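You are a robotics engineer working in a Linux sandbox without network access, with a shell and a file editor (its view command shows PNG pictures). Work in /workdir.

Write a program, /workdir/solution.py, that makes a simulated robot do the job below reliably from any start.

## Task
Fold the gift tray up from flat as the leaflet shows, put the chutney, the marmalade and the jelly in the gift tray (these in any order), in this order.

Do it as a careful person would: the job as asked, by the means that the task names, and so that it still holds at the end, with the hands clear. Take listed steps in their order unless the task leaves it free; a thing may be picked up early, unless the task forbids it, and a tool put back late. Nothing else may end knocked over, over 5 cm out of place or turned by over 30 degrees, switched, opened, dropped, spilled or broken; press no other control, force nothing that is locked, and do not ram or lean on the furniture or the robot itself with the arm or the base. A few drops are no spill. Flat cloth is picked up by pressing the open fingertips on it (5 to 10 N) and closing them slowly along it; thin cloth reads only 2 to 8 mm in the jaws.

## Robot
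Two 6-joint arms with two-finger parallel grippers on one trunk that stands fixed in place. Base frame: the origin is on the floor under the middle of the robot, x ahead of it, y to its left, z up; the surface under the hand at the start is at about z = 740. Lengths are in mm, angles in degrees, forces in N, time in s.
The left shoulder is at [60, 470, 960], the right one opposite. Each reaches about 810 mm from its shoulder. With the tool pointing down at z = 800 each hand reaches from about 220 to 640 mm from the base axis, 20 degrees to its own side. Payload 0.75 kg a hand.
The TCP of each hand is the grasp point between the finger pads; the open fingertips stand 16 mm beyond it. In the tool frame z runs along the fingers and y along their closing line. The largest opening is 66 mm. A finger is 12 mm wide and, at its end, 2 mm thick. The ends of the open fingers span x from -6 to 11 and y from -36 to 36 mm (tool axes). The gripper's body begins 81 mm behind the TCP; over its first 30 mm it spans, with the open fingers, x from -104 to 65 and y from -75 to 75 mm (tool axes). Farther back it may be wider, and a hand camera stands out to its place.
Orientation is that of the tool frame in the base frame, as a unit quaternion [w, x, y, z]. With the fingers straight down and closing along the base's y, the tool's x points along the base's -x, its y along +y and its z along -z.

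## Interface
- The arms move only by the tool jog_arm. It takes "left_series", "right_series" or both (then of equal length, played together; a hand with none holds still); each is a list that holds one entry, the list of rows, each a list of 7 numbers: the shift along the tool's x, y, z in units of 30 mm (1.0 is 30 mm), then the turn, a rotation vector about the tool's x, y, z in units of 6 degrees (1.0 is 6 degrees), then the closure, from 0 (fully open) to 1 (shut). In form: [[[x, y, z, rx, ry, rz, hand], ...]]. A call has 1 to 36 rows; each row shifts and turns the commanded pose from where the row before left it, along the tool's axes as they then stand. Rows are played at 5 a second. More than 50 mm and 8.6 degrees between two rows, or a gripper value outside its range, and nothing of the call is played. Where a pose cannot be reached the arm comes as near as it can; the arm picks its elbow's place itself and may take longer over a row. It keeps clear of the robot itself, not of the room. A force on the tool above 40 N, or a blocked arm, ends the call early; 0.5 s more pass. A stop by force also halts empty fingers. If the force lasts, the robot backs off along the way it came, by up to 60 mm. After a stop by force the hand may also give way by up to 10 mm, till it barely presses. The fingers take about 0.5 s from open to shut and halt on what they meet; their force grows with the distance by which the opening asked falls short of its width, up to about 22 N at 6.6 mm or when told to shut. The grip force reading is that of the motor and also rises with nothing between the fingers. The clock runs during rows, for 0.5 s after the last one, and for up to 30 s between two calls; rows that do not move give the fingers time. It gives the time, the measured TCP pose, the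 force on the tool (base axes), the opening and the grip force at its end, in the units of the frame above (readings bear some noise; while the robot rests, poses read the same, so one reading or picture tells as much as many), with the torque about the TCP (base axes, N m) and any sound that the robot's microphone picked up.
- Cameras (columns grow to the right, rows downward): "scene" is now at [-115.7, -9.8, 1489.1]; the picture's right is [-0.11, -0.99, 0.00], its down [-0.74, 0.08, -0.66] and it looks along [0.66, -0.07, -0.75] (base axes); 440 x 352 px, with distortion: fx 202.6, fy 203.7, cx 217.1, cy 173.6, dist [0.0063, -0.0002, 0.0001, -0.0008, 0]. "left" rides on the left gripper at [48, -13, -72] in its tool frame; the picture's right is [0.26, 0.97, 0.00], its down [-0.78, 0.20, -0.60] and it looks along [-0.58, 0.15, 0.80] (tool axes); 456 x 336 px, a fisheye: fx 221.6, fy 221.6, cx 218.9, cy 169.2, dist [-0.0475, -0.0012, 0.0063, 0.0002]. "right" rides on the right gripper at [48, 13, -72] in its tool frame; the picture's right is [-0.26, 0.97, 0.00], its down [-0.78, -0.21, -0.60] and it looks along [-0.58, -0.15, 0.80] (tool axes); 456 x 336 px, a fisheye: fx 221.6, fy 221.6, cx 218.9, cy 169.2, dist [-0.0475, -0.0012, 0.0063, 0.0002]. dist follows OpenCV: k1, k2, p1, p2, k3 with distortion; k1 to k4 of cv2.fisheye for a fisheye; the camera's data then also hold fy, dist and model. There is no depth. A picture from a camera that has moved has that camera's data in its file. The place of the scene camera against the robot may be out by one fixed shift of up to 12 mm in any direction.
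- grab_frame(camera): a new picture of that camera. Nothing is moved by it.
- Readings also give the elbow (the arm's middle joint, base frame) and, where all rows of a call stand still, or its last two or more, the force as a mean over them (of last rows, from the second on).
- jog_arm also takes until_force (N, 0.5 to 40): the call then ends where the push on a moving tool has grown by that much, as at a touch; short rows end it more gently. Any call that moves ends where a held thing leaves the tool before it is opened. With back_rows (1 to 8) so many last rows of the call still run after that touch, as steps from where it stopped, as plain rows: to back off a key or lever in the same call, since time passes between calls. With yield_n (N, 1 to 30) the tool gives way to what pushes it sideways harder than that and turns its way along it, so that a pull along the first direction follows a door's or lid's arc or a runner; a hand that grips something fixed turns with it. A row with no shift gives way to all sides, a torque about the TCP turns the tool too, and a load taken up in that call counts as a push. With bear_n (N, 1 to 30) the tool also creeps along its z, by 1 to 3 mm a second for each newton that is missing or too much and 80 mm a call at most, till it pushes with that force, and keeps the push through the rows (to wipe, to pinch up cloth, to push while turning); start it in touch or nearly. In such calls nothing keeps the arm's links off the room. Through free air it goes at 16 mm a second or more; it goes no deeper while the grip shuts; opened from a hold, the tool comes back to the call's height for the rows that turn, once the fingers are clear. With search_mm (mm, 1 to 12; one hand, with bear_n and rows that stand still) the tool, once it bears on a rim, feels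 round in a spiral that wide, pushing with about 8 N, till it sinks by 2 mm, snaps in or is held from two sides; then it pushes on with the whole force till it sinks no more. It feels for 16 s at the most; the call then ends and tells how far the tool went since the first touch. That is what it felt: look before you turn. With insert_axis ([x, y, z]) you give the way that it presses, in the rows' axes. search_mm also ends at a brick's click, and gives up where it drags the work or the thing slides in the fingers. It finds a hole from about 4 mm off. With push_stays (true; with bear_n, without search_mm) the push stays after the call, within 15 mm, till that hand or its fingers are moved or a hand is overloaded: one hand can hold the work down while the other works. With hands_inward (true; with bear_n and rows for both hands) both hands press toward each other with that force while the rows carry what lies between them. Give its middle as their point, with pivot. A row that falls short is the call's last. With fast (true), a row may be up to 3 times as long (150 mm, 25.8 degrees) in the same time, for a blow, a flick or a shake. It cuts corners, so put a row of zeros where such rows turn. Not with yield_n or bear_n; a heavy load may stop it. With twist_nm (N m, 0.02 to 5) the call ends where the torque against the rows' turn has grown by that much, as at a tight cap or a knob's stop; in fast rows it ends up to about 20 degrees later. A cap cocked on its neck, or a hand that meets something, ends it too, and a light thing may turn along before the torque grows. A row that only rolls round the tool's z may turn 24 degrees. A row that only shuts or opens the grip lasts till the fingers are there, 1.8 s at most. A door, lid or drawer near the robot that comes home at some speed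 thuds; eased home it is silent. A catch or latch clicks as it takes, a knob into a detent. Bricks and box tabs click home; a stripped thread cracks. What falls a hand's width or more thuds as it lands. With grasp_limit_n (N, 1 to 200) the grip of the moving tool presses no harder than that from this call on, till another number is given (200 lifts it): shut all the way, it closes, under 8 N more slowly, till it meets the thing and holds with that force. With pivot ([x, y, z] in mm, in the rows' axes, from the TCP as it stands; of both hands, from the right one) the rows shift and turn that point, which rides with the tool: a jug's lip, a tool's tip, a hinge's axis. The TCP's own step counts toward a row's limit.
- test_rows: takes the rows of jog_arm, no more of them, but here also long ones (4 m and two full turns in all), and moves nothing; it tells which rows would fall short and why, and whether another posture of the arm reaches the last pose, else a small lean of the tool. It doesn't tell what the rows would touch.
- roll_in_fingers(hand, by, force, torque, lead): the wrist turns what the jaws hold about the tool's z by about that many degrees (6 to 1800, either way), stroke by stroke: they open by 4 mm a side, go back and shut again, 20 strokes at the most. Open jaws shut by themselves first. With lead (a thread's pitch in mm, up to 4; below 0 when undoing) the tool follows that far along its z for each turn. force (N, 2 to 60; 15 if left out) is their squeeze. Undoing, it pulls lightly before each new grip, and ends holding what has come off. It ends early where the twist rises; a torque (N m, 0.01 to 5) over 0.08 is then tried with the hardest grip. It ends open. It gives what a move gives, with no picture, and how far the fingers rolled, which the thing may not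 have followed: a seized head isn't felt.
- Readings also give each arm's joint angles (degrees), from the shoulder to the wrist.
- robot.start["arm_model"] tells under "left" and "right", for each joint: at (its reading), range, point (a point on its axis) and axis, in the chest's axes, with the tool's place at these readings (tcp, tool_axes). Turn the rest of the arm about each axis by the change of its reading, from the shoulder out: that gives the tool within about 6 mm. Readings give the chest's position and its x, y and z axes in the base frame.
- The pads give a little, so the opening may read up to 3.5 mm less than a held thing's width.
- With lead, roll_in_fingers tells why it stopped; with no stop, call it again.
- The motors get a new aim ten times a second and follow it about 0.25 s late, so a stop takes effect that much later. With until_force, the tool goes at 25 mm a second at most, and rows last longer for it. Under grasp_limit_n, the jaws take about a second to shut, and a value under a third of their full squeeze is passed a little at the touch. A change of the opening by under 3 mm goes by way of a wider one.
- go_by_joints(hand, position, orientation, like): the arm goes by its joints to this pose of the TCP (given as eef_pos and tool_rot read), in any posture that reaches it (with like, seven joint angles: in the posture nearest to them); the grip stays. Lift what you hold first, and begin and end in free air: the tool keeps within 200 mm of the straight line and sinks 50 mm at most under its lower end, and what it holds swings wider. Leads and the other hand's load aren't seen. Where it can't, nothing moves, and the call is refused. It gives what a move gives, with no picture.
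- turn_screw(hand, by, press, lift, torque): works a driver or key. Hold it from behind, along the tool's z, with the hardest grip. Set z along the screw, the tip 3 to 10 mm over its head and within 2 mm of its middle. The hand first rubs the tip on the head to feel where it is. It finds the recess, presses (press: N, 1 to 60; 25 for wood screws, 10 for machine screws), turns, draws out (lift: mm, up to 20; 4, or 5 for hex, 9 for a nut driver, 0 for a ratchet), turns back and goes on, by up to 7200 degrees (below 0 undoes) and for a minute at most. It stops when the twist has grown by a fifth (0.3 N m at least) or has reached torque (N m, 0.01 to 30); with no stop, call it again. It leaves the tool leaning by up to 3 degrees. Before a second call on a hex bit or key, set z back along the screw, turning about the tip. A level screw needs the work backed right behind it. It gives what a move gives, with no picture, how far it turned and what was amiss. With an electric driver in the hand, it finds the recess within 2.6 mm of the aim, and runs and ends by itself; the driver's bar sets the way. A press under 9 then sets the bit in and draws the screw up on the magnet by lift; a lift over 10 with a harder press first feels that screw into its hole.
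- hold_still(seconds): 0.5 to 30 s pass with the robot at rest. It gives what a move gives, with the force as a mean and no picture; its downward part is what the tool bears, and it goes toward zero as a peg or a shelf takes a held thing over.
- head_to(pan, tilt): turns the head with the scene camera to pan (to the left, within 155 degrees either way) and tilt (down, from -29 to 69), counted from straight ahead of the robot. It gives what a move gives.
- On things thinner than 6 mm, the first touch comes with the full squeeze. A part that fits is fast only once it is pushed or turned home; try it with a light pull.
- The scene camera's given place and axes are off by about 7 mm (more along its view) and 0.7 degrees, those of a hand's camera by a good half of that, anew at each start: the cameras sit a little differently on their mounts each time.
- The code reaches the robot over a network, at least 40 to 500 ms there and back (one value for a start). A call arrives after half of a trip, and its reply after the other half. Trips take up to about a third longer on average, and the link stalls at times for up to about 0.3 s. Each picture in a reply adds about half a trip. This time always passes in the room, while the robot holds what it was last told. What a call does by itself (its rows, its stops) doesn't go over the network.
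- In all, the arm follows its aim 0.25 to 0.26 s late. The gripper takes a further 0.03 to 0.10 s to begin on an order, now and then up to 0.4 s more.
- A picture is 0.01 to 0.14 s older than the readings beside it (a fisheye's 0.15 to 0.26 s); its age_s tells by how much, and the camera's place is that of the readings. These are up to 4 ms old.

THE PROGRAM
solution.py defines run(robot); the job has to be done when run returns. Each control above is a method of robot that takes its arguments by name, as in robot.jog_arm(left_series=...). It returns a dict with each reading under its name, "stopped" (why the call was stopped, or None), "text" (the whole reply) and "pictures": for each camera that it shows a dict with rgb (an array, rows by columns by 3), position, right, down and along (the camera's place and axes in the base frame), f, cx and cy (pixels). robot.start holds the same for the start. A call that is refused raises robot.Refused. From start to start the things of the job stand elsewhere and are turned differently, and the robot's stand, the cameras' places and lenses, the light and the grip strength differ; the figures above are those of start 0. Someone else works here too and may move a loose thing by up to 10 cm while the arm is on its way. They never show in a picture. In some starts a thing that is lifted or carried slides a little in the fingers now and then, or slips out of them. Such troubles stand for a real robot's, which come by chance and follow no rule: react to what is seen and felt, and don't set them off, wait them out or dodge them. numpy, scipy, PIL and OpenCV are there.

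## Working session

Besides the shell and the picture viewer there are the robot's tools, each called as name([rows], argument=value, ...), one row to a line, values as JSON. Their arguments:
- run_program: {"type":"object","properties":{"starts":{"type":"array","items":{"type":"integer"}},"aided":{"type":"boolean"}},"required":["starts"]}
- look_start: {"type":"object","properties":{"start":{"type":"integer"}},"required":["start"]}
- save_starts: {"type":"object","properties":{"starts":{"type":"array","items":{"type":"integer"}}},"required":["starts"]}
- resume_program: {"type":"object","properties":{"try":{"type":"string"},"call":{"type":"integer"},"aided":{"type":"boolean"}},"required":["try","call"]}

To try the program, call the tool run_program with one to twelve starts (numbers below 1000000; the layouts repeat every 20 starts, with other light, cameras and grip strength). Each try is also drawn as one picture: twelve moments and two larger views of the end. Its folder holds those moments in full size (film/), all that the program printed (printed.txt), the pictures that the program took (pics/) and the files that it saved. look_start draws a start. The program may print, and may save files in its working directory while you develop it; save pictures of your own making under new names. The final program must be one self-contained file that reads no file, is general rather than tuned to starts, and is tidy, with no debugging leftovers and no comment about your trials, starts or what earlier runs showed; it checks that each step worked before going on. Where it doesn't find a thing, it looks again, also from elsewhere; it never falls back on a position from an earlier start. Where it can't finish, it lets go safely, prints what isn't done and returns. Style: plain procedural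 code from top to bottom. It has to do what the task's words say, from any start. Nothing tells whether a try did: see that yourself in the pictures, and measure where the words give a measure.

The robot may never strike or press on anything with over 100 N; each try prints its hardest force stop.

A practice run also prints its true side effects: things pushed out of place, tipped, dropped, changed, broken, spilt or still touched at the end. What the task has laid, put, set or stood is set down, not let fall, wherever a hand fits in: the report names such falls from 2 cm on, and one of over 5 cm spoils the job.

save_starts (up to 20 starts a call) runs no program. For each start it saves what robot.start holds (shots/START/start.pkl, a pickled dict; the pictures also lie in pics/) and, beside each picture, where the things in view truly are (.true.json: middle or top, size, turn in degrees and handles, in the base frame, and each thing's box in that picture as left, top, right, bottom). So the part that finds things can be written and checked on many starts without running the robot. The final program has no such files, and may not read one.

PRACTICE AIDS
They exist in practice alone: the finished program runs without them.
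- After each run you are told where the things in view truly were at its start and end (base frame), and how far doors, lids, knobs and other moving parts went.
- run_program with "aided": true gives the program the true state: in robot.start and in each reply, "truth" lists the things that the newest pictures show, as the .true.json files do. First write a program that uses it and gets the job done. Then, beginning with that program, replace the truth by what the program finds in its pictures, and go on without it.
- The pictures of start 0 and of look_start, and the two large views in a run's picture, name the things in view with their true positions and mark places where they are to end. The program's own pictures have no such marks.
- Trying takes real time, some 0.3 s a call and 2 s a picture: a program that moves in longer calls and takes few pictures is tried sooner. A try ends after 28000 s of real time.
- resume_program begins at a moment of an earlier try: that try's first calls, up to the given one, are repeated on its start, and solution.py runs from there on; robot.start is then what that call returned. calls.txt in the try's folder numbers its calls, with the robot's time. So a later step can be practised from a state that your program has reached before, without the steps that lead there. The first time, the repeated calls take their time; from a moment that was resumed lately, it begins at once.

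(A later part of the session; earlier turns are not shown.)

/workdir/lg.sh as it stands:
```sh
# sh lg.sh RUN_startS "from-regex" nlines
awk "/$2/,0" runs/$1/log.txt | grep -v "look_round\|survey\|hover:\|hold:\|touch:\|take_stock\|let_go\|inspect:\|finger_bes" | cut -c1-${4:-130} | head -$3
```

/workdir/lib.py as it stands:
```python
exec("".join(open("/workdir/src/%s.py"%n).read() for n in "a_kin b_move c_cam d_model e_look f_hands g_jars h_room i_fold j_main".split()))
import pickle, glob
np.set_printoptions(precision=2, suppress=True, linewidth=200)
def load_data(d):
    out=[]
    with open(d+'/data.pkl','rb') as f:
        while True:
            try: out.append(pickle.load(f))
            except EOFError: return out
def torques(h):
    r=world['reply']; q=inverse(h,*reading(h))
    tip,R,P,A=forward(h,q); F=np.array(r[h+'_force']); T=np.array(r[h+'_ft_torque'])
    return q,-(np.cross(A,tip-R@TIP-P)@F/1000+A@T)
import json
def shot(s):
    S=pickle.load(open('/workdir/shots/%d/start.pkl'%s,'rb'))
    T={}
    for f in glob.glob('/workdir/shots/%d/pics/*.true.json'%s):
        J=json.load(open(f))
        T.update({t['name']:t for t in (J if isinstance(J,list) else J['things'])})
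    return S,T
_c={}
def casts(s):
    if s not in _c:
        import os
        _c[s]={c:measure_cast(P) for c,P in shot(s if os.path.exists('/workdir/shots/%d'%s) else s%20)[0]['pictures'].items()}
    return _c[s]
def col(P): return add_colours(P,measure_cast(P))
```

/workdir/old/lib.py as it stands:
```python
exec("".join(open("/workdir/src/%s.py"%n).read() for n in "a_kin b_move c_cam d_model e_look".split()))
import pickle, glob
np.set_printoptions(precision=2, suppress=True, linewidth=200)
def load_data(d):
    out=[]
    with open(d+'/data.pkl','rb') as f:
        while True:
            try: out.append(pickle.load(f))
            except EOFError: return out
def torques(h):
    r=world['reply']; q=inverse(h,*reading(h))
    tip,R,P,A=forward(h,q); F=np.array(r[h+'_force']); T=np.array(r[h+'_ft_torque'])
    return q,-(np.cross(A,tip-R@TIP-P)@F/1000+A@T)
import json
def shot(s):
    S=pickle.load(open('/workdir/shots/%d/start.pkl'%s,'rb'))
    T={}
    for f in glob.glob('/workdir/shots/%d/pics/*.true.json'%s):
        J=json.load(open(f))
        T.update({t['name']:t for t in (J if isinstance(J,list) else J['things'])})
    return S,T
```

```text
truly, parts that move: gift tray left front ear turns from 90 (shut) to 0 (open) degrees: -0 at the start, -77.6 to 172 on the way, 89.5 at the end; gift tray left wall top turns from 90 (shut) to 0 (open) degrees: -0 at the start, -0 to 97.9 on the way, 90.3 at the end; gift tray left outer wall turns from 90 (shut) to 0 (open) degrees: 0 at the start, -0.1 to 89.7 on the way, 89.3 at the end; gift tray left inner wall turns from 90 (shut) to 0 (open) degrees: -0 at the start, -0 to 103.4 on the way, 88.8 at the end; gift tray front wall turns from 90 (shut) to 0 (open) degrees: -0 at the start, -0 to 160.6 on the way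, 89.3 at the end; gift tray right front ear turns from 90 (shut) to 0 (open) degrees: 0 at the start, -77.6 to 164.5 on the way, 89.5 at the end; gift tray left back ear turns from 90 (shut) to 0 (open) degrees: 0 at the start, -77.5 to 172 on the way, 89.5 at the end; gift tray right outer wall turns from 90 (shut) to 0 (open) degrees: 0 at the start, 0 to 90.4 on the way, 89.3 at the end
raise the far wall: stopped in row 28 (right hand): the force on the tool passed its limit at 40 N (the readin
raise the far wall: the left camera doesn't make out the tray
fold the left ears in: stopped in row 27 (right hand): the force on the tool passed its limit at 40 N (the rea
The tray is folded and holds the three jars.

start 162: the program ran to its end; ended at 851 s after 335 calls; force stops 0; side effects: none; picture: runs/044_start162/film.png
truly, at the start (base frame, mm): gift tray middle [406.0, 103.0, 741.0], turned -109.0 degrees; chutney middle [321.0, 325.0, 771.0], turned -19.0 degrees; gift tray inside top [410.0, 102.0, 743.0], turned -109.0 degrees; marmalade middle [570.0, 15.0, 771.0], turned 26.0 degrees; jelly middle [348.0, -235.0, 771.0], turned -138.0 degrees; gift tray right inner wall middle [342.0, -81.0, 741.0], turned to -0.0 degrees (shut 90.0, open 0.0); gift tray right wall top middle [351.0, -57.0, 741.0], turned to -0.0 degrees (shut 90.0, open 0.0); gift tray right outer wall middle [359.0, -33.0, 741.0], turned to 0.0 degrees (shut 90.0, open 0.0); gift tray right back ear middle [435.0, -58.0, 741.0], turned to -0.0 degrees (shut 90.0, open 0.0); gift tray right front ear middle [283.0, -6.0, 741.0], turned to 0.0 degrees (shut 90.0, open 0.0); gift tray left front ear middle [377.0, 264.0, 741.0], turned to -0.0 degrees (shut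 90.0, open 0.0); gift tray left wall top middle [461.0, 263.0, 741.0], turned to -0.0 degrees (shut 90.0, open 0.0); gift tray left outer wall middle [453.0, 239.0, 741.0], turned to 0.0 degrees (shut 90.0, open 0.0); gift tray left inner wall middle [469.0, 287.0, 741.0], turned to -0.0 degrees (shut 90.0, open 0.0); gift tray left back ear middle [528.0, 212.0, 741.0], turned to 0.0 degrees (shut 90.0, open 0.0); gift tray front wall middle [329.0, 130.0, 741.0], turned to -0.0 degrees (shut 90.0, open 0.0)
truly, at the end (base frame, mm): gift tray middle [393.0, 13.0, 741.0], turned -95.0 degrees; chutney middle [405.0, 81.0, 774.0], turned -43.0 degrees; gift tray inside top [397.0, 13.0, 743.0], turned -95.0 degrees; marmalade middle [399.0, 18.0, 774.0], turned 71.0 degrees; jelly middle [388.0, -53.0, 774.0], turned -127.0 degrees; gift tray left wall top middle [403.0, 130.0, 786.0], turned to 91.8 degrees (shut 90.0, open 0.0); gift tray left front ear middle [369.0, 133.0, 763.0], turned to 89.5 degrees (shut 90.0, open 0.0); gift tray left outer wall middle [403.0, 134.0, 764.0], turned to 89.3 degrees (shut 90.0, open 0.0); gift tray left inner wall middle [402.0, 126.0, 764.0], turned to 87.3 degrees (shut 90.0, open 0.0); gift tray right wall top middle [383.0, -104.0, 786.0], turned to 93.5 degrees (shut 90.0, open 0.0); gift tray right outer wall middle [383.0, -108.0, 764.0], turned to 89.3 degrees (shut 90.0, open 0.0); gift tray right inner wall middle [383.0, -101.0, 764.0], turned to 85.5 degrees (shut 90.0, open 0.0)
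truly, parts that move: gift tray right inner wall turns from 90 (shut) to 0 (open) degrees: -0 at the start, -0 to 102.6 on the way, 85.5 at the end; gift tray right wall top turns from 90 (shut) to 0 (open) degrees: -0 at the start, -0.1 to 98.5 on the way, 93.5 at the end; gift tray right outer wall turns from 90 (shut) to 0 (open) degrees: 0 at the start, -0.1 to 89.6 on the way, 89.3 at the end; gift tray right back ear turns from 90 (shut) to 0 (open) degrees: -0 at the start, -74.5 to 172 on the way, 89.5 at the end; gift tray right front ear turns from 90 (shut) to 0 (open) degrees: 0 at the start, -76.9 to 168.2 on the way, 89.5 at the end; gift tray left front ear turns from 90 (shut) to 0 (open) degrees: -0 at the start, -76.9 to 171.8 on the way, 89.5 at the end; gift tray left wall top turns from 90 (shut) to 0 (open) degrees: -0 at the start, -0 to 98.1 on the way, 91.8 at the end; gift tray left outer wall turns from 90 (shut) to 0 (open) degrees: 0 at the start, 0 to 90 on the way, 89.3 at the end
The tray is folded and holds the three jars.

start 166: the program ran to its end; ended at 847 s after 341 calls; force stops 0; side effects: none; picture: runs/044_start166/film.png
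truly, at the start (base frame, mm): gift tray middle [388.0, 51.0, 741.0], turned 126.0 degrees; chutney middle [293.0, 298.0, 771.0], turned 166.0 degrees; gift tray inside top [385.0, 49.0, 743.0], turned 126.0 degrees; marmalade middle [549.0, -214.0, 771.0], turned 114.0 degrees; jelly middle [401.0, -390.0, 771.0], turned 1.0 degrees; gift tray right outer wall middle [304.0, 167.0, 741.0], turned to 0.0 degrees (shut 90.0, open 0.0); gift tray right wall top middle [289.0, 188.0, 741.0], turned to -0.0 degrees (shut 90.0, open 0.0); gift tray right back ear middle [239.0, 120.0, 741.0], turned to -0.0 degrees (shut 90.0, open 0.0); gift tray right front ear middle [370.0, 214.0, 741.0], turned to 0.0 degrees (shut 90.0, open 0.0); gift tray right inner wall middle [274.0, 209.0, 741.0], turned to -0.0 degrees (shut 90.0, open 0.0); gift tray back wall middle [322.0, 3.0, 741.0], turned to -0.0 degrees (shut 90.0, open 0.0); gift tray front wall middle [454.0, 99.0, 741.0], turned to -0.0 degrees (shut 90.0, open 0.0); gift tray left back ear middle [407.0, -112.0, 741.0], turned to 0.0 degrees (shut 90.0, open 0.0); gift tray left outer wall middle [472.0, -66.0, 741.0], turned to 0.0 degrees (shut 90.0, open 0.0); gift tray left inner wall middle [502.0, -107.0, 741.0], turned to -0.0 degrees (shut 90.0, open 0.0); gift tray left wall top middle [487.0, -87.0, 741.0], turned to -0.0 degrees (shut 90.0, open 0.0)
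truly, at the end (base frame, mm): gift tray middle [386.0, 6.0, 741.0], turned 94.0 degrees; chutney middle [383.0, 70.0, 774.0], turned 148.0 degrees; gift tray inside top [382.0, 6.0, 743.0], turned 94.0 degrees; marmalade middle [388.0, 2.0, 774.0], turned 143.0 degrees; jelly middle [394.0, -61.0, 774.0], turned 57.0 degrees; gift tray right wall top middle [377.0, 124.0, 786.0], turned to 90.4 degrees (shut 90.0, open 0.0); gift tray right outer wall middle [377.0, 127.0, 764.0], turned to 89.3 degrees (shut 90.0, open 0.0); gift tray right back ear middle [343.0, 121.0, 763.0], turned to 89.5 degrees (shut 90.0, open 0.0); gift tray left wall top middle [395.0, -111.0, 786.0], turned to 89.9 degrees (shut 90.0, open 0.0); gift tray right inner wall middle [377.0, 120.0, 764.0], turned to 88.7 degrees (shut 90.0, open 0.0); gift tray right front ear middle [412.0, 126.0, 764.0], turned to 89.5 degrees (shut 90.0, open 0.0); gift tray left outer wall middle [395.0, -115.0, 764.0], turned to 89.3 degrees (shut 90.0, open 0.0); gift tray left inner wall middle [395.0, -108.0, 764.0], turned to 89.2 degrees (shut 90.0, open 0.0); gift tray left front ear middle [430.0, -109.0, 764.0], turned to 89.5 degrees (shut 90.0, open 0.0)
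truly, parts that move: gift tray right outer wall turns from 90 (shut) to 0 (open) degrees: 0 at the start, 0 to 90.1 on the way, 89.3 at the end; gift tray right wall top turns from 90 (shut) to 0 (open) degrees: -0 at the start, -0 to 98.5 on the way, 90.4 at the end; gift tray right back ear turns from 90 (shut) to 0 (open) degrees: -0 at the start, -70.8 to 168.3 on the way, 89.5 at the end; gift tray right front ear turns from 90 (shut) to 0 (open) degrees: 0 at the start, -67.6 to 172 on the way, 89.5 at the end; gift tray right inner wall turns from 90 (shut) to 0 (open) degrees: -0 at the start, -0 to 110.1 on the way, 88.7 at the end; gift tray back wall turns from 90 (shut) to 0 (open) degrees: -0 at the start, -0 to 158.8 on the way, 89.3 at the end; gift tray front wall turns from 90 (shut) to 0 (open) degrees: -0 at the start, -0 to 158.6 on the way, 86.4 at the end; gift tray left back ear turns from 90 (shut) to 0 (open) degrees: 0 at the start, -70.8 to 164.8 on the way, 89.5 at the end
The tray is folded and holds the three jars.

start 172: the program ran to its end; ended at 919 s after 376 calls; force stops 1, the hardest at 40 N; side effects: none; picture: runs/044_start172/film.png
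truly, at the start (base frame, mm): gift tray middle [406.0, 22.0, 741.0], turned 86.0 degrees; chutney middle [444.0, 457.0, 771.0], turned -142.0 degrees; gift tray inside top [402.0, 22.0, 743.0], turned 86.0 degrees; marmalade middle [474.0, -204.0, 771.0], turned -97.0 degrees; jelly middle [297.0, -174.0, 771.0], turned -104.0 degrees; gift tray left inner wall middle [391.0, -172.0, 741.0], turned to -0.0 degrees (shut 90.0, open 0.0); gift tray left wall top middle [393.0, -147.0, 741.0], turned to -0.0 degrees (shut 90.0, open 0.0); gift tray left outer wall middle [395.0, -121.0, 741.0], turned to 0.0 degrees (shut 90.0, open 0.0); gift tray left back ear middle [315.0, -115.0, 741.0], turned to 0.0 degrees (shut 90.0, open 0.0); gift tray left front ear middle [475.0, -127.0, 741.0], turned to -0.0 degrees (shut 90.0, open 0.0); gift tray right back ear middle [336.0, 170.0, 741.0], turned to -0.0 degrees (shut 90.0, open 0.0); gift tray right outer wall middle [417.0, 165.0, 741.0], turned to 0.0 degrees (shut 90.0, open 0.0); gift tray right wall top middle [419.0, 191.0, 741.0], turned to -0.0 degrees (shut 90.0, open 0.0); gift tray right inner wall middle [420.0, 216.0, 741.0], turned to -0.0 degrees (shut 90.0, open 0.0); gift tray right front ear middle [497.0, 158.0, 741.0], turned to 0.0 degrees (shut 90.0, open 0.0); gift tray back wall middle [324.0, 28.0, 741.0], turned to -0.0 degrees (shut 90.0, open 0.0)
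truly, at the end (base frame, mm): gift tray middle [371.0, -6.0, 741.0], turned 96.0 degrees; chutney middle [368.0, 61.0, 774.0], turned 168.0 degrees; gift tray inside top [367.0, -6.0, 743.0], turned 96.0 degrees; marmalade middle [372.0, -5.0, 774.0], turned -80.0 degrees; jelly middle [379.0, -72.0, 774.0], turned -93.0 degrees; gift tray left wall top middle [383.0, -123.0, 786.0], turned to 89.5 degrees (shut 90.0, open 0.0); gift tray right wall top middle [359.0, 111.0, 786.0], turned to 92.0 degrees (shut 90.0, open 0.0); gift tray left outer wall middle [383.0, -126.0, 764.0], turned to 89.3 degrees (shut 90.0, open 0.0); gift tray right outer wall middle [359.0, 115.0, 764.0], turned to 89.3 degrees (shut 90.0, open 0.0); gift tray left inner wall middle [382.0, -119.0, 764.0], turned to 89.6 degrees (shut 90.0, open 0.0); gift tray right back ear middle [326.0, 108.0, 763.0], turned to 89.5 degrees (shut 90.0, open 0.0); gift tray right inner wall middle [360.0, 108.0, 764.0], turned to 87.0 degrees (shut 90.0, open 0.0); gift tray left front ear middle [417.0, -119.0, 764.0], turned to 89.5 degrees (shut 90.0, open 0.0)
truly, parts that move: gift tray left inner wall turns from 90 (shut) to 0 (open) degrees: -0 at the start, -0 to 101.9 on the way, 89.6 at the end; gift tray left wall top turns from 90 (shut) to 0 (open) degrees: -0 at the start, -0 to 98.2 on the way, 89.5 at the end; gift tray left outer wall turns from 90 (shut) to 0 (open) degrees: 0 at the start, 0 to 90 on the way, 89.3 at the end; gift tray left back ear turns from 90 (shut) to 0 (open) degrees: 0 at the start, -77 to 165.2 on the way, 89.5 at the end; gift tray left front ear turns from 90 (shut) to 0 (open) degrees: -0 at the start, -73.8 to 172 on the way, 89.5 at the end; gift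 tray right back ear turns from 90 (shut) to 0 (open) degrees: -0 at the start, -77 to 172 on the way, 89.5 at the end; gift tray right outer wall turns from 90 (shut) to 0 (open) degrees: 0 at the start, 0 to 90 on the way, 89.3 at the end; gift tray right wall top turns from 90 (shut) to 0 (open) degrees: -0 at the start, -0 to 98.1 on the way, 92 at the end
raise the far wall: stopped in row 15 (right hand): the force on the tool passed its limit at 40 N (the readin
The tray is folded and holds the three jars.

start 173: the program ran to its end; ended at 732 s after 296 calls; force stops 0; side effects: none; picture: runs/044_start173/film.png
truly, at the start (base frame, mm): gift tray middle [512.0, -23.0, 741.0], turned -95.0 degrees; chutney middle [324.0, 114.0, 771.0], turned 35.0 degrees; gift tray inside top [516.0, -23.0, 743.0], turned -95.0 degrees; marmalade middle [544.0, -394.0, 771.0], turned -107.0 degrees; jelly middle [394.0, -358.0, 771.0], turned 80.0 degrees; gift tray front wall middle [431.0, -16.0, 741.0], turned to -0.0 degrees (shut 90.0, open 0.0); gift tray left front ear middle [443.0, 126.0, 741.0], turned to -0.0 degrees (shut 90.0, open 0.0); gift tray right inner wall middle [497.0, -217.0, 741.0], turned to -0.0 degrees (shut 90.0, open 0.0); gift tray right wall top middle [499.0, -191.0, 741.0], turned to -0.0 degrees (shut 90.0, open 0.0); gift tray right front ear middle [421.0, -159.0, 741.0], turned to 0.0 degrees (shut 90.0, open 0.0); gift tray left outer wall middle [524.0, 120.0, 741.0], turned to 0.0 degrees (shut 90.0, open 0.0); gift tray right outer wall middle [501.0, -166.0, 741.0], turned to 0.0 degrees (shut 90.0, open 0.0); gift tray left wall top middle [526.0, 146.0, 741.0], turned to -0.0 degrees (shut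 90.0, open 0.0); gift tray left inner wall middle [528.0, 171.0, 741.0], turned to -0.0 degrees (shut 90.0, open 0.0); gift tray right back ear middle [581.0, -172.0, 741.0], turned to -0.0 degrees (shut 90.0, open 0.0); gift tray back wall middle [593.0, -29.0, 741.0], turned to -0.0 degrees (shut 90.0, open 0.0)
truly, at the end (base frame, mm): gift tray middle [412.0, -4.0, 741.0], turned -92.0 degrees; chutney middle [418.0, 61.0, 774.0], turned 24.0 degrees; gift tray inside top [416.0, -4.0, 743.0], turned -92.0 degrees; marmalade middle [411.0, -70.0, 774.0], turned -68.0 degrees; jelly middle [413.0, -2.0, 774.0], turned 114.0 degrees; gift tray right wall top middle [409.0, -122.0, 786.0], turned to 90.9 degrees (shut 90.0, open 0.0); gift tray left wall top middle [416.0, 113.0, 786.0], turned to 89.6 degrees (shut 90.0, open 0.0); gift tray left front ear middle [382.0, 114.0, 763.0], turned to 89.5 degrees (shut 90.0, open 0.0); gift tray right outer wall middle [409.0, -125.0, 764.0], turned to 89.3 degrees (shut 90.0, open 0.0); gift tray left outer wall middle [416.0, 117.0, 764.0], turned to 89.3 degrees (shut 90.0, open 0.0); gift tray right inner wall middle [409.0, -118.0, 764.0], turned to 88.1 degrees (shut 90.0, open 0.0); gift tray left inner wall middle [416.0, 110.0, 764.0], turned to 89.5 degrees (shut 90.0, open 0.0); gift tray right back ear middle [444.0, -123.0, 764.0], turned to 89.5 degrees (shut 90.0, open 0.0); gift tray left back ear middle [450.0, 112.0, 764.0], turned to 89.5 degrees (shut 90.0, open 0.0)
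truly, parts that move: gift tray front wall turns from 90 (shut) to 0 (open) degrees: -0 at the start, -0 to 160 on the way, 88.4 at the end; gift tray left front ear turns from 90 (shut) to 0 (open) degrees: -0 at the start, -75.1 to 167.8 on the way, 89.5 at the end; gift tray right inner wall turns from 90 (shut) to 0 (open) degrees: -0 at the start, -0 to 104.4 on the way, 88.1 at the end; gift tray right wall top turns from 90 (shut) to 0 (open) degrees: -0 at the start, -0 to 98.7 on the way, 90.9 at the end; gift tray right front ear turns from 90 (shut) to 0 (open) degrees: 0 at the start, -75.1 to 158.1 on the way, 89.5 at the end; gift tray left outer wall turns from 90 (shut) to 0 (open) degrees: 0 at the start, 0 to 90.4 on the way, 89.3 at the end; gift tray right outer wall turns from 90 (shut) to 0 (open) degrees: 0 at the start, 0 to 90.2 on the way, 89.3 at the end; gift tray left wall top turns from 90 (shut) to 0 (open) degrees: -0 at the start, -0 to 98.3 on the way, 89.6 at the end
The tray is folded and holds the three jars.

start 174: the program ran to its end; ended at 967 s after 354 calls; force stops 0; side effects: none; picture: runs/044_start174/film.png
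truly, at the start (base frame, mm): gift tray middle [491.0, -179.0, 741.0], turned -80.0 degrees; chutney middle [434.0, 73.0, 771.0], turned 75.0 degrees; gift tray inside top [495.0, -178.0, 743.0], turned -80.0 degrees; marmalade middle [345.0, -353.0, 771.0], turned 4.0 degrees; jelly middle [288.0, -150.0, 771.0], turned -35.0 degrees; gift tray left front ear middle [388.0, -52.0, 741.0], turned to -0.0 degrees (shut 90.0, open 0.0); gift tray left inner wall middle [458.0, 13.0, 741.0], turned to -0.0 degrees (shut 90.0, open 0.0); gift tray left wall top middle [462.0, -12.0, 741.0], turned to -0.0 degrees (shut 90.0, open 0.0); gift tray left outer wall middle [467.0, -37.0, 741.0], turned to 0.0 degrees (shut 90.0, open 0.0); gift tray right front ear middle [436.0, -333.0, 741.0], turned to 0.0 degrees (shut 90.0, open 0.0); gift tray right wall top middle [520.0, -346.0, 741.0], turned to -0.0 degrees (shut 90.0, open 0.0); gift tray right outer wall middle [516.0, -320.0, 741.0], turned to 0.0 degrees (shut 90.0, open 0.0); gift tray right inner wall middle [524.0, -371.0, 741.0], turned to -0.0 degrees (shut 90.0, open 0.0); gift tray left back ear middle [546.0, -24.0, 741.0], turned to 0.0 degrees (shut 90.0, open 0.0); gift tray right back ear middle [595.0, -306.0, 741.0], turned to -0.0 degrees (shut 90.0, open 0.0); gift tray front wall middle [411.0, -193.0, 741.0], turned to -0.0 degrees (shut 90.0, open 0.0)
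truly, at the end (base frame, mm): gift tray middle [391.0, -3.0, 741.0], turned -89.0 degrees; chutney middle [394.0, -1.0, 774.0], turned 71.0 degrees; gift tray inside top [395.0, -3.0, 743.0], turned -89.0 degrees; marmalade middle [391.0, -69.0, 774.0], turned 29.0 degrees; jelly middle [392.0, 64.0, 774.0], turned -75.0 degrees; gift tray left wall top middle [390.0, 114.0, 786.0], turned to 90.0 degrees (shut 90.0, open 0.0); gift tray right wall top middle [393.0, -121.0, 786.0], turned to 90.1 degrees (shut 90.0, open 0.0); gift tray left front ear middle [356.0, 114.0, 764.0], turned to 89.5 degrees (shut 90.0, open 0.0); gift tray left outer wall middle [390.0, 118.0, 764.0], turned to 89.3 degrees (shut 90.0, open 0.0); gift tray right outer wall middle [393.0, -125.0, 764.0], turned to 89.3 degrees (shut 90.0, open 0.0); gift tray left inner wall middle [390.0, 110.0, 764.0], turned to 89.1 degrees (shut 90.0, open 0.0); gift tray right inner wall middle [392.0, -117.0, 764.0], turned to 89.0 degrees (shut 90.0, open 0.0); gift tray right back ear middle [427.0, -121.0, 764.0], turned to 89.5 degrees (shut 90.0, open 0.0)
truly, parts that move: gift tray left front ear turns from 90 (shut) to 0 (open) degrees: -0 at the start, -76.4 to 172 on the way, 89.5 at the end; gift tray left inner wall turns from 90 (shut) to 0 (open) degrees: -0 at the start, -0.1 to 109.9 on the way, 89.1 at the end; gift tray left wall top turns from 90 (shut) to 0 (open) degrees: -0 at the start, -0.2 to 98.5 on the way, 90 at the end; gift tray left outer wall turns from 90 (shut) to 0 (open) degrees: 0 at the start, 0 to 90.4 on the way, 89.3 at the end; gift tray right front ear turns from 90 (shut) to 0 (open) degrees: 0 at the start, -76.4 to 170 on the way, 89.5 at the end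; gift tray right wall top turns from 90 (shut) to 0 (open) degrees: -0 at the start, -0 to 98.4 on the way, 90.1 at the end; gift tray right outer wall turns from 90 (shut) to 0 (open) degrees: 0 at the start, 0 to 89.8 on the way, 89.3 at the end; gift tray right inner wall turns from 90 (shut) to 0 (open) degrees: -0 at the start, -0 to 108.6 on the way, 89 at the end
The tray is folded and holds the three jars.

start 175: the program ran to its end; ended at 970 s after 410 calls; force stops 2, the hardest at 40 N; side effects: none; picture: runs/044_start175/film.png
truly, at the start (base frame, mm): gift tray middle [392.0, -14.0, 741.0], turned -107.0 degrees; chutney middle [304.0, 238.0, 771.0], turned -129.0 degrees; gift tray inside top [396.0, -15.0, 743.0], turned -107.0 degrees; marmalade middle [354.0, -273.0, 771.0], turned 20.0 degrees; jelly middle [582.0, -399.0, 771.0], turned 78.0 degrees; gift tray right inner wall middle [334.0, -200.0, 741.0], turned to -0.0 degrees (shut 90.0, open 0.0); gift tray right wall top middle [342.0, -176.0, 741.0], turned to -0.0 degrees (shut 90.0, open 0.0); gift tray right outer wall middle [349.0, -151.0, 741.0], turned to 0.0 degrees (shut 90.0, open 0.0); gift tray right back ear middle [426.0, -175.0, 741.0], turned to -0.0 degrees (shut 90.0, open 0.0); gift tray right front ear middle [273.0, -127.0, 741.0], turned to 0.0 degrees (shut 90.0, open 0.0); gift tray left front ear middle [359.0, 146.0, 741.0], turned to -0.0 degrees (shut 90.0, open 0.0); gift tray front wall middle [314.0, 10.0, 741.0], turned to -0.0 degrees (shut 90.0, open 0.0); gift tray left outer wall middle [435.0, 123.0, 741.0], turned to 0.0 degrees (shut 90.0, open 0.0); gift tray left wall top middle [443.0, 147.0, 741.0], turned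 to -0.0 degrees (shut 90.0, open 0.0); gift tray left inner wall middle [451.0, 172.0, 741.0], turned to -0.0 degrees (shut 90.0, open 0.0); gift tray left back ear middle [512.0, 98.0, 741.0], turned to 0.0 degrees (shut 90.0, open 0.0)
truly, at the end (base frame, mm): gift tray middle [369.0, 3.0, 741.0], turned -86.0 degrees; chutney middle [365.0, 70.0, 774.0], turned -138.0 degrees; gift tray inside top [373.0, 4.0, 743.0], turned -86.0 degrees; marmalade middle [371.0, 4.0, 774.0], turned 46.0 degrees; jelly middle [377.0, -66.0, 774.0], turned 122.0 degrees; gift tray left wall top middle [360.0, 121.0, 786.0], turned to 92.5 degrees (shut 90.0, open 0.0); gift tray right wall top middle [379.0, -114.0, 786.0], turned to 89.7 degrees (shut 90.0, open 0.0); gift tray left outer wall middle [360.0, 124.0, 764.0], turned to 89.3 degrees (shut 90.0, open 0.0); gift tray left front ear middle [327.0, 118.0, 763.0], turned to 89.5 degrees (shut 90.0, open 0.0); gift tray right outer wall middle [379.0, -117.0, 764.0], turned to 89.3 degrees (shut 90.0, open 0.0); gift tray left inner wall middle [361.0, 117.0, 764.0], turned to 86.5 degrees (shut 90.0, open 0.0); gift tray left back ear middle [395.0, 123.0, 764.0], turned to 89.5 degrees (shut 90.0, open 0.0); gift tray right inner wall middle [378.0, -110.0, 764.0], turned to 89.4 degrees (shut 90.0, open 0.0); gift tray right back ear middle [413.0, -111.0, 764.0], turned to 89.5 degrees (shut 90.0, open 0.0)
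truly, parts that move: gift tray right inner wall turns from 90 (shut) to 0 (open) degrees: -0 at the start, -0 to 109.9 on the way, 89.4 at the end; gift tray right wall top turns from 90 (shut) to 0 (open) degrees: -0 at the start, -0.1 to 98.4 on the way, 89.7 at the end; gift tray right outer wall turns from 90 (shut) to 0 (open) degrees: 0 at the start, 0 to 90 on the way, 89.3 at the end; gift tray right back ear turns from 90 (shut) to 0 (open) degrees: -0 at the start, -74.2 to 172 on the way, 89.5 at the end; gift tray right front ear turns from 90 (shut) to 0 (open) degrees: 0 at the start, -76.8 to 164.6 on the way, 89.5 at the end; gift tray left front ear turns from 90 (shut) to 0 (open) degrees: -0 at the start, -76.8 to 167.1 on the way, 89.5 at the end; gift tray front wall turns from 90 (shut) to 0 (open) degrees: -0 at the start, -0 to 160.4 on the way, 89.1 at the end; gift tray left outer wall turns from 90 (shut) to 0 (open) degrees: 0 at the start, 0 to 90.5 on the way, 89.3 at the end
raise the far wall: not done yet
raise the far wall: stopped in row 20 (right hand): the force on the tool passed its limit at 40 N (the readin
raise the near wall: stopped in row 3 (right hand): the force on the tool passed its limit at 40 N (the readin
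The tray is folded and holds the three jars.

start 177: the program ran to its end; ended at 929 s after 422 calls; force stops 1, the hardest at 40 N; side effects: none; picture: runs/044_start177/film.png
truly, at the start (base frame, mm): gift tray middle [400.0, -179.0, 741.0], turned -81.0 degrees; chutney middle [277.0, 164.0, 771.0], turned 142.0 degrees; gift tray inside top [404.0, -179.0, 743.0], turned -81.0 degrees; marmalade middle [341.0, -452.0, 771.0], turned 168.0 degrees; jelly middle [499.0, -424.0, 771.0], turned 30.0 degrees; gift tray right front ear middle [344.0, -333.0, 741.0], turned to 0.0 degrees (shut 90.0, open 0.0); gift tray left front ear middle [298.0, -51.0, 741.0], turned to -0.0 degrees (shut 90.0, open 0.0); gift tray left wall top middle [373.0, -12.0, 741.0], turned to -0.0 degrees (shut 90.0, open 0.0); gift tray left inner wall middle [368.0, 13.0, 741.0], turned to -0.0 degrees (shut 90.0, open 0.0); gift tray left outer wall middle [377.0, -38.0, 741.0], turned to 0.0 degrees (shut 90.0, open 0.0); gift tray right wall top middle [428.0, -346.0, 741.0], turned to -0.0 degrees (shut 90.0, open 0.0); gift tray right outer wall middle [423.0, -321.0, 741.0], turned to 0.0 degrees (shut 90.0, open 0.0); gift tray right inner wall middle [432.0, -371.0, 741.0], turned to -0.0 degrees (shut 90.0, open 0.0); gift tray front wall middle [320.0, -193.0, 741.0], turned to -0.0 degrees (shut 90.0, open 0.0); gift tray left back ear middle [456.0, -25.0, 741.0], turned to 0.0 degrees (shut 90.0, open 0.0); gift tray right back ear middle [503.0, -307.0, 741.0], turned to -0.0 degrees (shut 90.0, open 0.0)
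truly, at the end (base frame, mm): gift tray middle [389.0, 1.0, 741.0], turned -93.0 degrees; chutney middle [297.0, 295.0, 771.0], turned 160.0 degrees; gift tray inside top [393.0, 1.0, 743.0], turned -93.0 degrees; marmalade middle [309.0, -445.0, 771.0], turned 169.0 degrees; jelly middle [502.0, -337.0, 763.0], turned 10.0 degrees; gift tray right back ear middle [417.0, -118.0, 763.0], turned to 89.5 degrees (shut 90.0, open 0.0); gift tray right wall top middle [383.0, -116.0, 786.0], turned to 91.6 degrees (shut 90.0, open 0.0); gift tray right outer wall middle [383.0, -119.0, 764.0], turned to 89.3 degrees (shut 90.0, open 0.0); gift tray right inner wall middle [384.0, -112.0, 764.0], turned to 87.5 degrees (shut 90.0, open 0.0); gift tray right front ear middle [349.0, -114.0, 764.0], turned to 89.5 degrees (shut 90.0, open 0.0); gift tray back wall middle [448.0, -1.0, 764.0], turned to 88.6 degrees (shut 90.0, open 0.0); leaflet middle [673.0, -52.0, 873.0], turned -105.0 degrees; gift tray left wall top middle [395.0, 119.0, 786.0], turned to 91.5 degrees (shut 90.0, open 0.0); gift tray left front ear middle [360.0, 121.0, 764.0], turned to 89.5 degrees (shut 90.0, open 0.0); gift tray front wall middle [329.0, 4.0, 764.0], turned to 88.0 degrees (shut 90.0, open 0.0); gift tray left outer wall middle [395.0, 122.0, 764.0], turned to 89.3 degrees (shut 90.0, open 0.0)
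truly, parts that move: gift tray right front ear turns from 90 (shut) to 0 (open) degrees: 0 at the start, -72.3 to 166 on the way, 89.5 at the end; gift tray left front ear turns from 90 (shut) to 0 (open) degrees: -0 at the start, -72.3 to 170.1 on the way, 89.5 at the end; gift tray left wall top turns from 90 (shut) to 0 (open) degrees: -0 at the start, -0.1 to 98.1 on the way, 91.5 at the end; gift tray left inner wall turns from 90 (shut) to 0 (open) degrees: -0 at the start, -0 to 109.7 on the way, 87.5 at the end; gift tray left outer wall turns from 90 (shut) to 0 (open) degrees: 0 at the start, 0 to 90.5 on the way, 89.3 at the end; gift tray right wall top turns from 90 (shut) to 0 (open) degrees: -0 at the start, -0.1 to 99.1 on the way, 91.6 at the end; gift tray right outer wall turns from 90 (shut) to 0 (open) degrees: 0 at the start, 0 to 90.3 on the way, 89.3 at the end; gift tray right inner wall turns from 90 (shut) to 0 (open) degrees: -0 at the start, -0 to 103.3 on the way, 87.5 at the end
raise the near wall: stopped in row 14 (right hand): the force on the tool passed its limit at 40 N (the readi
put the jelly in: the jelly is not in the right hand
put the jelly in: the jelly is not in the right hand
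put the jelly in: the jelly is not in the right hand
put the jelly in: the jelly is not in the right hand
put the jelly in: the jelly is not in the right hand
put the jelly in: the jelly is not in the right hand
Stopped: could not put the jelly in. Not done: putting the chutney in, putting the marmalade in, putting the j

start 178: the program ran to its end; ended at 801 s after 324 calls; force stops 0; side effects: none; picture: runs/044_start178/film.png
truly, at the start (base frame, mm): gift tray middle [411.0, -17.0, 741.0], turned 106.0 degrees; chutney middle [375.0, 279.0, 771.0], turned -169.0 degrees; gift tray inside top [407.0, -19.0, 743.0], turned 106.0 degrees; marmalade middle [282.0, -239.0, 771.0], turned -169.0 degrees; jelly middle [401.0, -389.0, 771.0], turned -66.0 degrees; gift tray right outer wall middle [371.0, 120.0, 741.0], turned to 0.0 degrees (shut 90.0, open 0.0); gift tray right back ear middle [294.0, 97.0, 741.0], turned to -0.0 degrees (shut 90.0, open 0.0); gift tray right wall top middle [364.0, 145.0, 741.0], turned to -0.0 degrees (shut 90.0, open 0.0); gift tray right inner wall middle [356.0, 169.0, 741.0], turned to -0.0 degrees (shut 90.0, open 0.0); gift tray right front ear middle [448.0, 142.0, 741.0], turned to 0.0 degrees (shut 90.0, open 0.0); gift tray back wall middle [332.0, -40.0, 741.0], turned to -0.0 degrees (shut 90.0, open 0.0); gift tray left back ear middle [374.0, -177.0, 741.0], turned to 0.0 degrees (shut 90.0, open 0.0); gift tray front wall middle [489.0, 5.0, 741.0], turned to -0.0 degrees (shut 90.0, open 0.0); gift tray left wall top middle [458.0, -180.0, 741.0], turned to -0.0 degrees (shut 90.0, open 0.0); gift tray left inner wall middle [465.0, -204.0, 741.0], turned to -0.0 degrees (shut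 90.0, open 0.0); gift tray left outer wall middle [451.0, -155.0, 741.0], turned to 0.0 degrees (shut 90.0, open 0.0)
truly, at the end (base frame, mm): gift tray middle [395.0, 1.0, 741.0], turned 92.0 degrees; chutney middle [391.0, 66.0, 774.0], turned 174.0 degrees; gift tray inside top [391.0, 0.0, 743.0], turned 92.0 degrees; marmalade middle [398.0, 4.0, 774.0], turned -162.0 degrees; jelly middle [397.0, -69.0, 774.0], turned -30.0 degrees; gift tray left wall top middle [398.0, -117.0, 786.0], turned to 89.2 degrees (shut 90.0, open 0.0); gift tray right wall top middle [391.0, 118.0, 786.0], turned to 93.5 degrees (shut 90.0, open 0.0); gift tray right back ear middle [357.0, 117.0, 763.0], turned to 89.5 degrees (shut 90.0, open 0.0); gift tray left outer wall middle [398.0, -120.0, 764.0], turned to 89.3 degrees (shut 90.0, open 0.0); gift tray right outer wall middle [391.0, 122.0, 764.0], turned to 89.3 degrees (shut 90.0, open 0.0); gift tray left inner wall middle [398.0, -113.0, 764.0], turned to 89.9 degrees (shut 90.0, open 0.0); gift tray right inner wall middle [391.0, 114.0, 764.0], turned to 85.6 degrees (shut 90.0, open 0.0); gift tray left front ear middle [433.0, -116.0, 764.0], turned to 89.5 degrees (shut 90.0, open 0.0)
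truly, parts that move: gift tray right outer wall turns from 90 (shut) to 0 (open) degrees: 0 at the start, 0 to 90.6 on the way, 89.3 at the end; gift tray right back ear turns from 90 (shut) to 0 (open) degrees: -0 at the start, -76.1 to 170.7 on the way, 89.5 at the end; gift tray right wall top turns from 90 (shut) to 0 (open) degrees: -0 at the start, -0 to 98.1 on the way, 93.5 at the end; gift tray right inner wall turns from 90 (shut) to 0 (open) degrees: -0 at the start, -0 to 107.5 on the way, 85.6 at the end; gift tray right front ear turns from 90 (shut) to 0 (open) degrees: 0 at the start, -69.4 to 172 on the way, 89.5 at the end; gift tray back wall turns from 90 (shut) to 0 (open) degrees: -0 at the start, -0 to 160.2 on the way, 88.2 at the end; gift tray left back ear turns from 90 (shut) to 0 (open) degrees: 0 at the start, -76.1 to 160 on the way, 89.5 at the end; gift tray front wall turns from 90 (shut) to 0 (open) degrees: -0 at the start, -0 to 159.3 on the way, 86.1 at the end
The tray is folded and holds the three jars.

start 179: the program ran to its end; ended at 745 s after 323 calls; force stops 0; side effects: none; picture: runs/044_start179/film.png
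truly, at the start (base frame, mm): gift tray middle [422.0, 58.0, 741.0], turned -107.0 degrees; chutney middle [592.0, 334.0, 771.0], turned 44.0 degrees; gift tray inside top [426.0, 57.0, 743.0], turned -107.0 degrees; marmalade middle [359.0, -388.0, 771.0], turned -114.0 degrees; jelly middle [522.0, -304.0, 771.0], turned 49.0 degrees; gift tray front wall middle [344.0, 81.0, 741.0], turned to -0.0 degrees (shut 90.0, open 0.0); gift tray right inner wall middle [365.0, -129.0, 741.0], turned to -0.0 degrees (shut 90.0, open 0.0); gift tray right wall top middle [372.0, -104.0, 741.0], turned to -0.0 degrees (shut 90.0, open 0.0); gift tray left front ear middle [387.0, 218.0, 741.0], turned to -0.0 degrees (shut 90.0, open 0.0); gift tray right front ear middle [303.0, -56.0, 741.0], turned to 0.0 degrees (shut 90.0, open 0.0); gift tray right outer wall middle [380.0, -80.0, 741.0], turned to 0.0 degrees (shut 90.0, open 0.0); gift tray left outer wall middle [464.0, 195.0, 741.0], turned to 0.0 degrees (shut 90.0, open 0.0); gift tray back wall middle [500.0, 34.0, 741.0], turned to -0.0 degrees (shut 90.0, open 0.0); gift tray right back ear middle [457.0, -102.0, 741.0], turned to -0.0 degrees (shut 90.0, open 0.0); gift tray left wall top middle [471.0, 220.0, 741.0], turned to -0.0 degrees (shut 90.0, open 0.0); gift tray left inner wall middle [479.0, 244.0, 741.0], turned to -0.0 degrees (shut 90.0, open 0.0)
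truly, at the end (base frame, mm): gift tray middle [398.0, 10.0, 741.0], turned -93.0 degrees; chutney middle [592.0, 334.0, 771.0], turned 44.0 degrees; gift tray inside top [402.0, 9.0, 743.0], turned -93.0 degrees; marmalade middle [359.0, -388.0, 771.0], turned -114.0 degrees; jelly middle [401.0, 7.0, 774.0], turned 83.0 degrees; gift tray right wall top middle [392.0, -108.0, 786.0], turned to 92.2 degrees (shut 90.0, open 0.0); gift tray right outer wall middle [392.0, -111.0, 764.0], turned to 89.3 degrees (shut 90.0, open 0.0); gift tray right front ear middle [358.0, -106.0, 763.0], turned to 89.5 degrees (shut 90.0, open 0.0); gift tray right inner wall middle [392.0, -104.0, 764.0], turned to 86.9 degrees (shut 90.0, open 0.0); gift tray right back ear middle [427.0, -110.0, 764.0], turned to 89.5 degrees (shut 90.0, open 0.0); gift tray left wall top middle [404.0, 127.0, 787.0], turned to 88.6 degrees (shut 90.0, open 0.0); gift tray left front ear middle [370.0, 129.0, 763.0], turned to 89.5 degrees (shut 90.0, open 0.0); gift tray left outer wall middle [404.0, 130.0, 764.0], turned to 89.3 degrees (shut 90.0, open 0.0); gift tray left inner wall middle [404.0, 123.0, 765.0], turned to 90.5 degrees (shut 90.0, open 0.0); gift tray front wall middle [339.0, 13.0, 764.0], turned to 89.8 degrees (shut 90.0, open 0.0); gift tray back wall middle [458.0, 6.0, 764.0], turned to 85.9 degrees (shut 90.0, open 0.0)
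truly, parts that move: gift tray front wall turns from 90 (shut) to 0 (open) degrees: -0 at the start, -0 to 160.4 on the way, 89.8 at the end; gift tray right inner wall turns from 90 (shut) to 0 (open) degrees: -0 at the start, -0 to 106 on the way, 86.9 at the end; gift tray right wall top turns from 90 (shut) to 0 (open) degrees: -0 at the start, -0.3 to 98.2 on the way, 92.2 at the end; gift tray left front ear turns from 90 (shut) to 0 (open) degrees: -0 at the start, -76.8 to 171.8 on the way, 89.5 at the end; gift tray right front ear turns from 90 (shut) to 0 (open) degrees: 0 at the start, -76.8 to 167.7 on the way, 89.5 at the end; gift tray right outer wall turns from 90 (shut) to 0 (open) degrees: 0 at the start, -0.1 to 90.5 on the way, 89.3 at the end; gift tray left outer wall turns from 90 (shut) to 0 (open) degrees: 0 at the start, 0 to 90.6 on the way, 89.3 at the end; gift tray back wall turns from 90 (shut) to 0 (open) degrees: -0 at the start, -0 to 145.4 on the way, 85.9 at the end
put the marmalade in: the marmalade is not in the right hand
put the marmalade in: the right camera doesn't see the marmalade
put the marmalade in: the right camera doesn't see the marmalade
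put the marmalade in: the right camera doesn't see the marmalade
put the marmalade in: the right camera doesn't see the marmalade
put the marmalade in: the right camera doesn't see the marmalade
Stopped: could not put the marmalade in. Not done: putting the chutney in, putting the marmalade in.
```

```bash
cd /workdir && sh lg.sh 044_start179 "== put the marmalade" 26 170; echo; sh lg.sh 044_start177 "== put the jelly" 24 170
```

```text
== put the marmalade in call 236 t=642
#239 pick_up:1 r[-21 -393 87] e[0 0 -2] w66 | 
  jar 60 r marmalade moved 11.5 err [-2. -2.] dz3.1
#241 pick_up:7 r[-9 -398 75] e[2 1 -1] w66 | 
#242 settle:10 r[-12 -399 78] e[-1 -1 2] w66 | 
#243 settle:10 r[-10 -400 75] e[0 -1 -1] w66 | 
  jar 61 r marmalade moved 53.3 err [-40. -38.] dz1.7
#245 pick_up:7 r[-45 -439 78] e[1 0 2] w66 | 
  jar 62 r marmalade moved 109.9 err [-102.   53.] dz8.3
#247 pick_up:7 r[-117 -354 72] e[-1 -1 -4] w66 | 
#248 settle:10 r[-116 -352 79] e[-1 1 3] w66 | 
#249 settle:10 r[-116 -354 74] e[0 -1 -2] w66 | 
#250 settle:10 r[-115 -352 79] e[0 1 3] w66 | 
  jar 63 r marmalade moved 29.2 err [-124.   33.] dz12.1
#252 pick_up:7 r[-134 -372 78] e[2 2 2] w66 | 
#253 settle:10 r[-139 -376 74] e[-3 -2 -2] w66 | 
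#254 settle:10 r[-134 -372 79] e[2 1 3] w66 | 
#255 settle:10 r[-138 -375 75] e[-2 -2 -1] w66 | 
  jar 64 r marmalade moved 49.7 err [-79.  14.] dz7.9
#257 pick_up:12 r[-91 -391 31] e[-2 -2 -3] w66 | 
#258 pick_up:13 r[-91 -392 30] e[-2 -3 -4] w0 | 
PRINT put the marmalade in: the marmalade is not in the right hand
#267 pick_up:1 r[-37 -387 86] e[-1 -2 -3] w66 | 
  jar 66 r marmalade moved 117.5 err [-98. 106.] dz15.7
#269 pick_up:7 r[-113 -297 75] e[3 2 -1] w66 | 
#270 settle:10 r[-117 -299 79] e[-1 0 3] w66 | 

== put the jelly in call 315 t=783
#318 pick_up:1 r[143 -444 88] e[-2 0 -2] w66 | 
  jar 75 r jelly moved 6.6 err [ 1. -1.] dz5.4
#320 pick_up:7 r[152 -443 78] e[2 2 1] w66 | 
#321 settle:10 r[150 -446 76] e[-1 -1 -1] w66 | 
  jar 76 r jelly moved 0.8 err [-0. -1.] dz4.2
#323 pick_up:12 r[148 -443 33] e[-2 0 -2] w66 | 
#324 pick_up:13 r[149 -443 32] e[-2 1 -2] w42 | 
#325 carry:13 r[109 -317 69] e[107 -320 -48] w0 | jel[502 -337 763 91] !! ['stopped in row 12 (right hand): the held thing left the tool; the commanded pose is now the me
PRINT put the jelly in: the jelly is not in the right hand
#334 pick_up:1 r[94 -311 87] e[-1 -2 -3] w66 | 
  jar 78 r jelly moved 22.6 err [-34.   0.] dz-1.8
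#336 pick_up:7 r[95 -332 77] e[0 0 1] w66 | 
  jar 79 r jelly moved 5.8 err [-36.  -5.] dz-2.0
#338 pick_up:12 r[89 -337 32] e[-3 0 -3] w66 | 
#339 pick_up:13 r[88 -338 31] e[-4 -1 -4] w0 | 
PRINT put the jelly in: the jelly is not in the right hand
#348 pick_up:1 r[94 -310 87] e[-1 -1 -3] w66 | 
  jar 81 r jelly moved 21.4 err [-33.   2.] dz-1.8
#350 pick_up:7 r[94 -330 73] e[-1 0 -4] w66 | 
#351 settle:10 r[98 -328 81] e[3 2 4] w66 | 
#352 settle:10 r[93 -331 74] e[-2 -1 -2] w66 | 
#353 settle:10 r[98 -330 80] e[2 0 4] w66 | 
  jar 82 r jelly moved 7.0 err [-35.  -5.] dz-2.0
```

```bash
cd /workdir && python3 sv.py 3 1 44:179:60,61,66 44:177:77,78,79; cat t15.py
```

```text
from sv import *
import lib,os
if not os.path.exists('jarsnaps.pkl') or os.environ.get('NEW'):
    L=[]
    for f in sorted(glob.glob('runs/0*/snap_*.pkl')):
        S=pickle.load(open(f,'rb'))
        if S['cam']!='scene' and isinstance(S.get('args'),str) and S['args'] in S['T']: L.append(f)
    pickle.dump(L,open('jarsnaps.pkl','wb'))
R=[];tiles=[]
for f in pickle.load(open('jarsnaps.pkl','rb')):
    S=load(f); h,n=S['cam'],S['args']; P=grab(h); cam=hand_camera(h); near=world['jars'][n]
    xs,ys=near[0] + np.arange(-120, 121, 2.0), near[1] + np.arange(-120, 121, 2.0)
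    foot,score=find_lid(P,cam,n,xs,ys); ft,share=fit_lid(P,cam,foot)
    px=project(P,cam,[ft+62*UP+10*rot('z',a)[0] for a in range(0,360,45)]); col=[np.median(sample(P[k].astype('f4'),px)) for k in ('red','blue','light')]
    hide_jars(P,cam,[ft]); s2=find_lid(P,cam,n,xs,ys)[1]
    R.append((round(score-s2,2),round(score,2),round(share,2),f[5:],n,np.array(col),(ft-S['T'][n]['centre'])[:2].round(),(ft-foot).round()))
R.sort(key=lambda r:r[0]); print(len(R)); [print(*r) for r in R[:8]]
R.sort(key=lambda r:r[2]); print(); [print(*r) for r in R[:3]]
```

View /workdir/v/a.png

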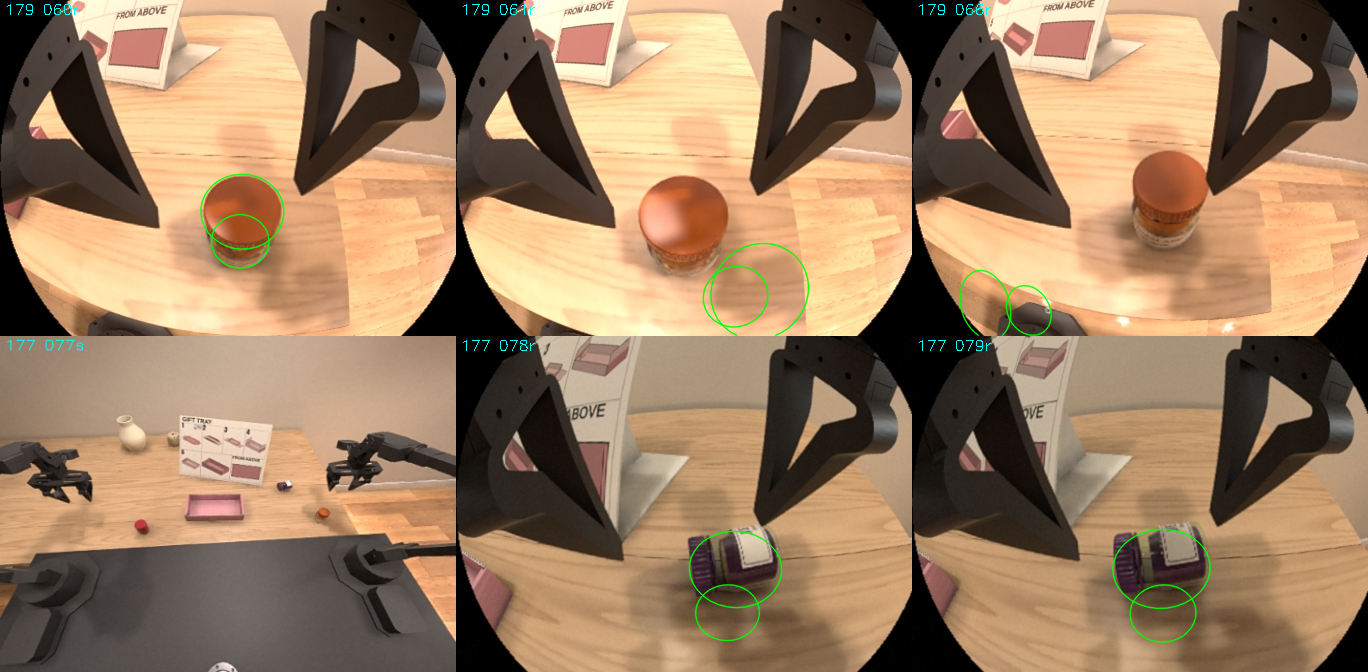

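```bash
cd /workdir && grep -E "(carry|set_down).*(left the tool| w0 )" runs/*/log.txt | cut -c1-200 | head -20; grep -c "carry:" runs/0[34]*/log.txt | awk -F: '{s+=$2; if($2>0)n++} END{print s,n}'; grep -E "  slip" runs/*/log.txt | awk '$3>4' | cut -c1-60; NEW=1 python3 t15.py | cut -c1-170
```

```text
runs/041_start111/log.txt:#248 carry:13 r[-15 -74 110] e[-25 382 50] w0 | mar[397 -3 763 91] !! ['stopped in row 5 (right hand): the held thing left the tool; the commanded pose is now the measured on
runs/041_start111/log.txt:#250 carry:13 r[-13 -120 103] e[-23 336 43] w0 | 
runs/041_start111/log.txt:#251 carry:13 r[10 -456 62] e[1 1 2] w0 | 
runs/044_start177/log.txt:#325 carry:13 r[109 -317 69] e[107 -320 -48] w0 | jel[502 -337 763 91] !! ['stopped in row 12 (right hand): the held thing left the tool; the commanded pose is now the measur
245 62
runs/043_start142/log.txt:  slip 34.0
runs/043_start144/log.txt:  slip 9.2
runs/043_start154/log.txt:  slip 32.8
runs/044_start162/log.txt:  slip 33.4
runs/044_start166/log.txt:  slip 5.4
runs/044_start172/log.txt:  slip 4.2
runs/044_start174/log.txt:  slip 33.8
815
-0.29 0.38 0.64 044_start179/snap_063.pkl marmalade [ 0.22 -0.12  0.64] [-124.   33.] [ 10. -11.  -4.]
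-0.19 0.42 0.67 043_start109/snap_043.pkl chutney [0.73 0.08 0.53] [ 9. -4.] [-3.  1. -8.]
-0.18 0.43 0.56 044_start179/snap_067.pkl marmalade [ 0.31 -0.24  0.71] [-122.  108.] [-7.  0.  1.]
-0.13 0.38 0.39 044_start179/snap_076.pkl marmalade [ 0.82 -0.72  0.63] [-15.  -4.] [14.  7. -2.]
-0.11 0.6 0.59 044_start178/snap_008.pkl marmalade [ 0.37 -0.41  0.58] [-5.  5.] [-11.   4.  -6.]
-0.08 0.44 0.57 044_start179/snap_064.pkl marmalade [ 0.28 -0.03  0.7 ] [-79.  14.] [ -2. -11.   4.]
-0.05 0.62 0.47 044_start177/snap_004.pkl marmalade [ 0.43 -0.5   0.47] [-1.  1.] [-5.  3.  7.]
-0.04 0.47 0.74 041_start119/snap_059.pkl marmalade [ 0.14 -0.04  0.67] [-19.  37.] [-14.  13.   2.]

0.0 0.0 0.0 043_start109/snap_076.pkl marmalade [0. 0. 0.] [  -2. -422.] [-16. -16.  -8.]
0.0 0.0 0.0 043_start109/snap_082.pkl jelly [0. 0. 0.] [  87. -443.] [-16. -16.  -8.]
0.0 0.0 0.0 043_start111/snap_004.pkl chutney [0. 0. 0.] [-112. -259.] [-16. -16.  -8.]
```

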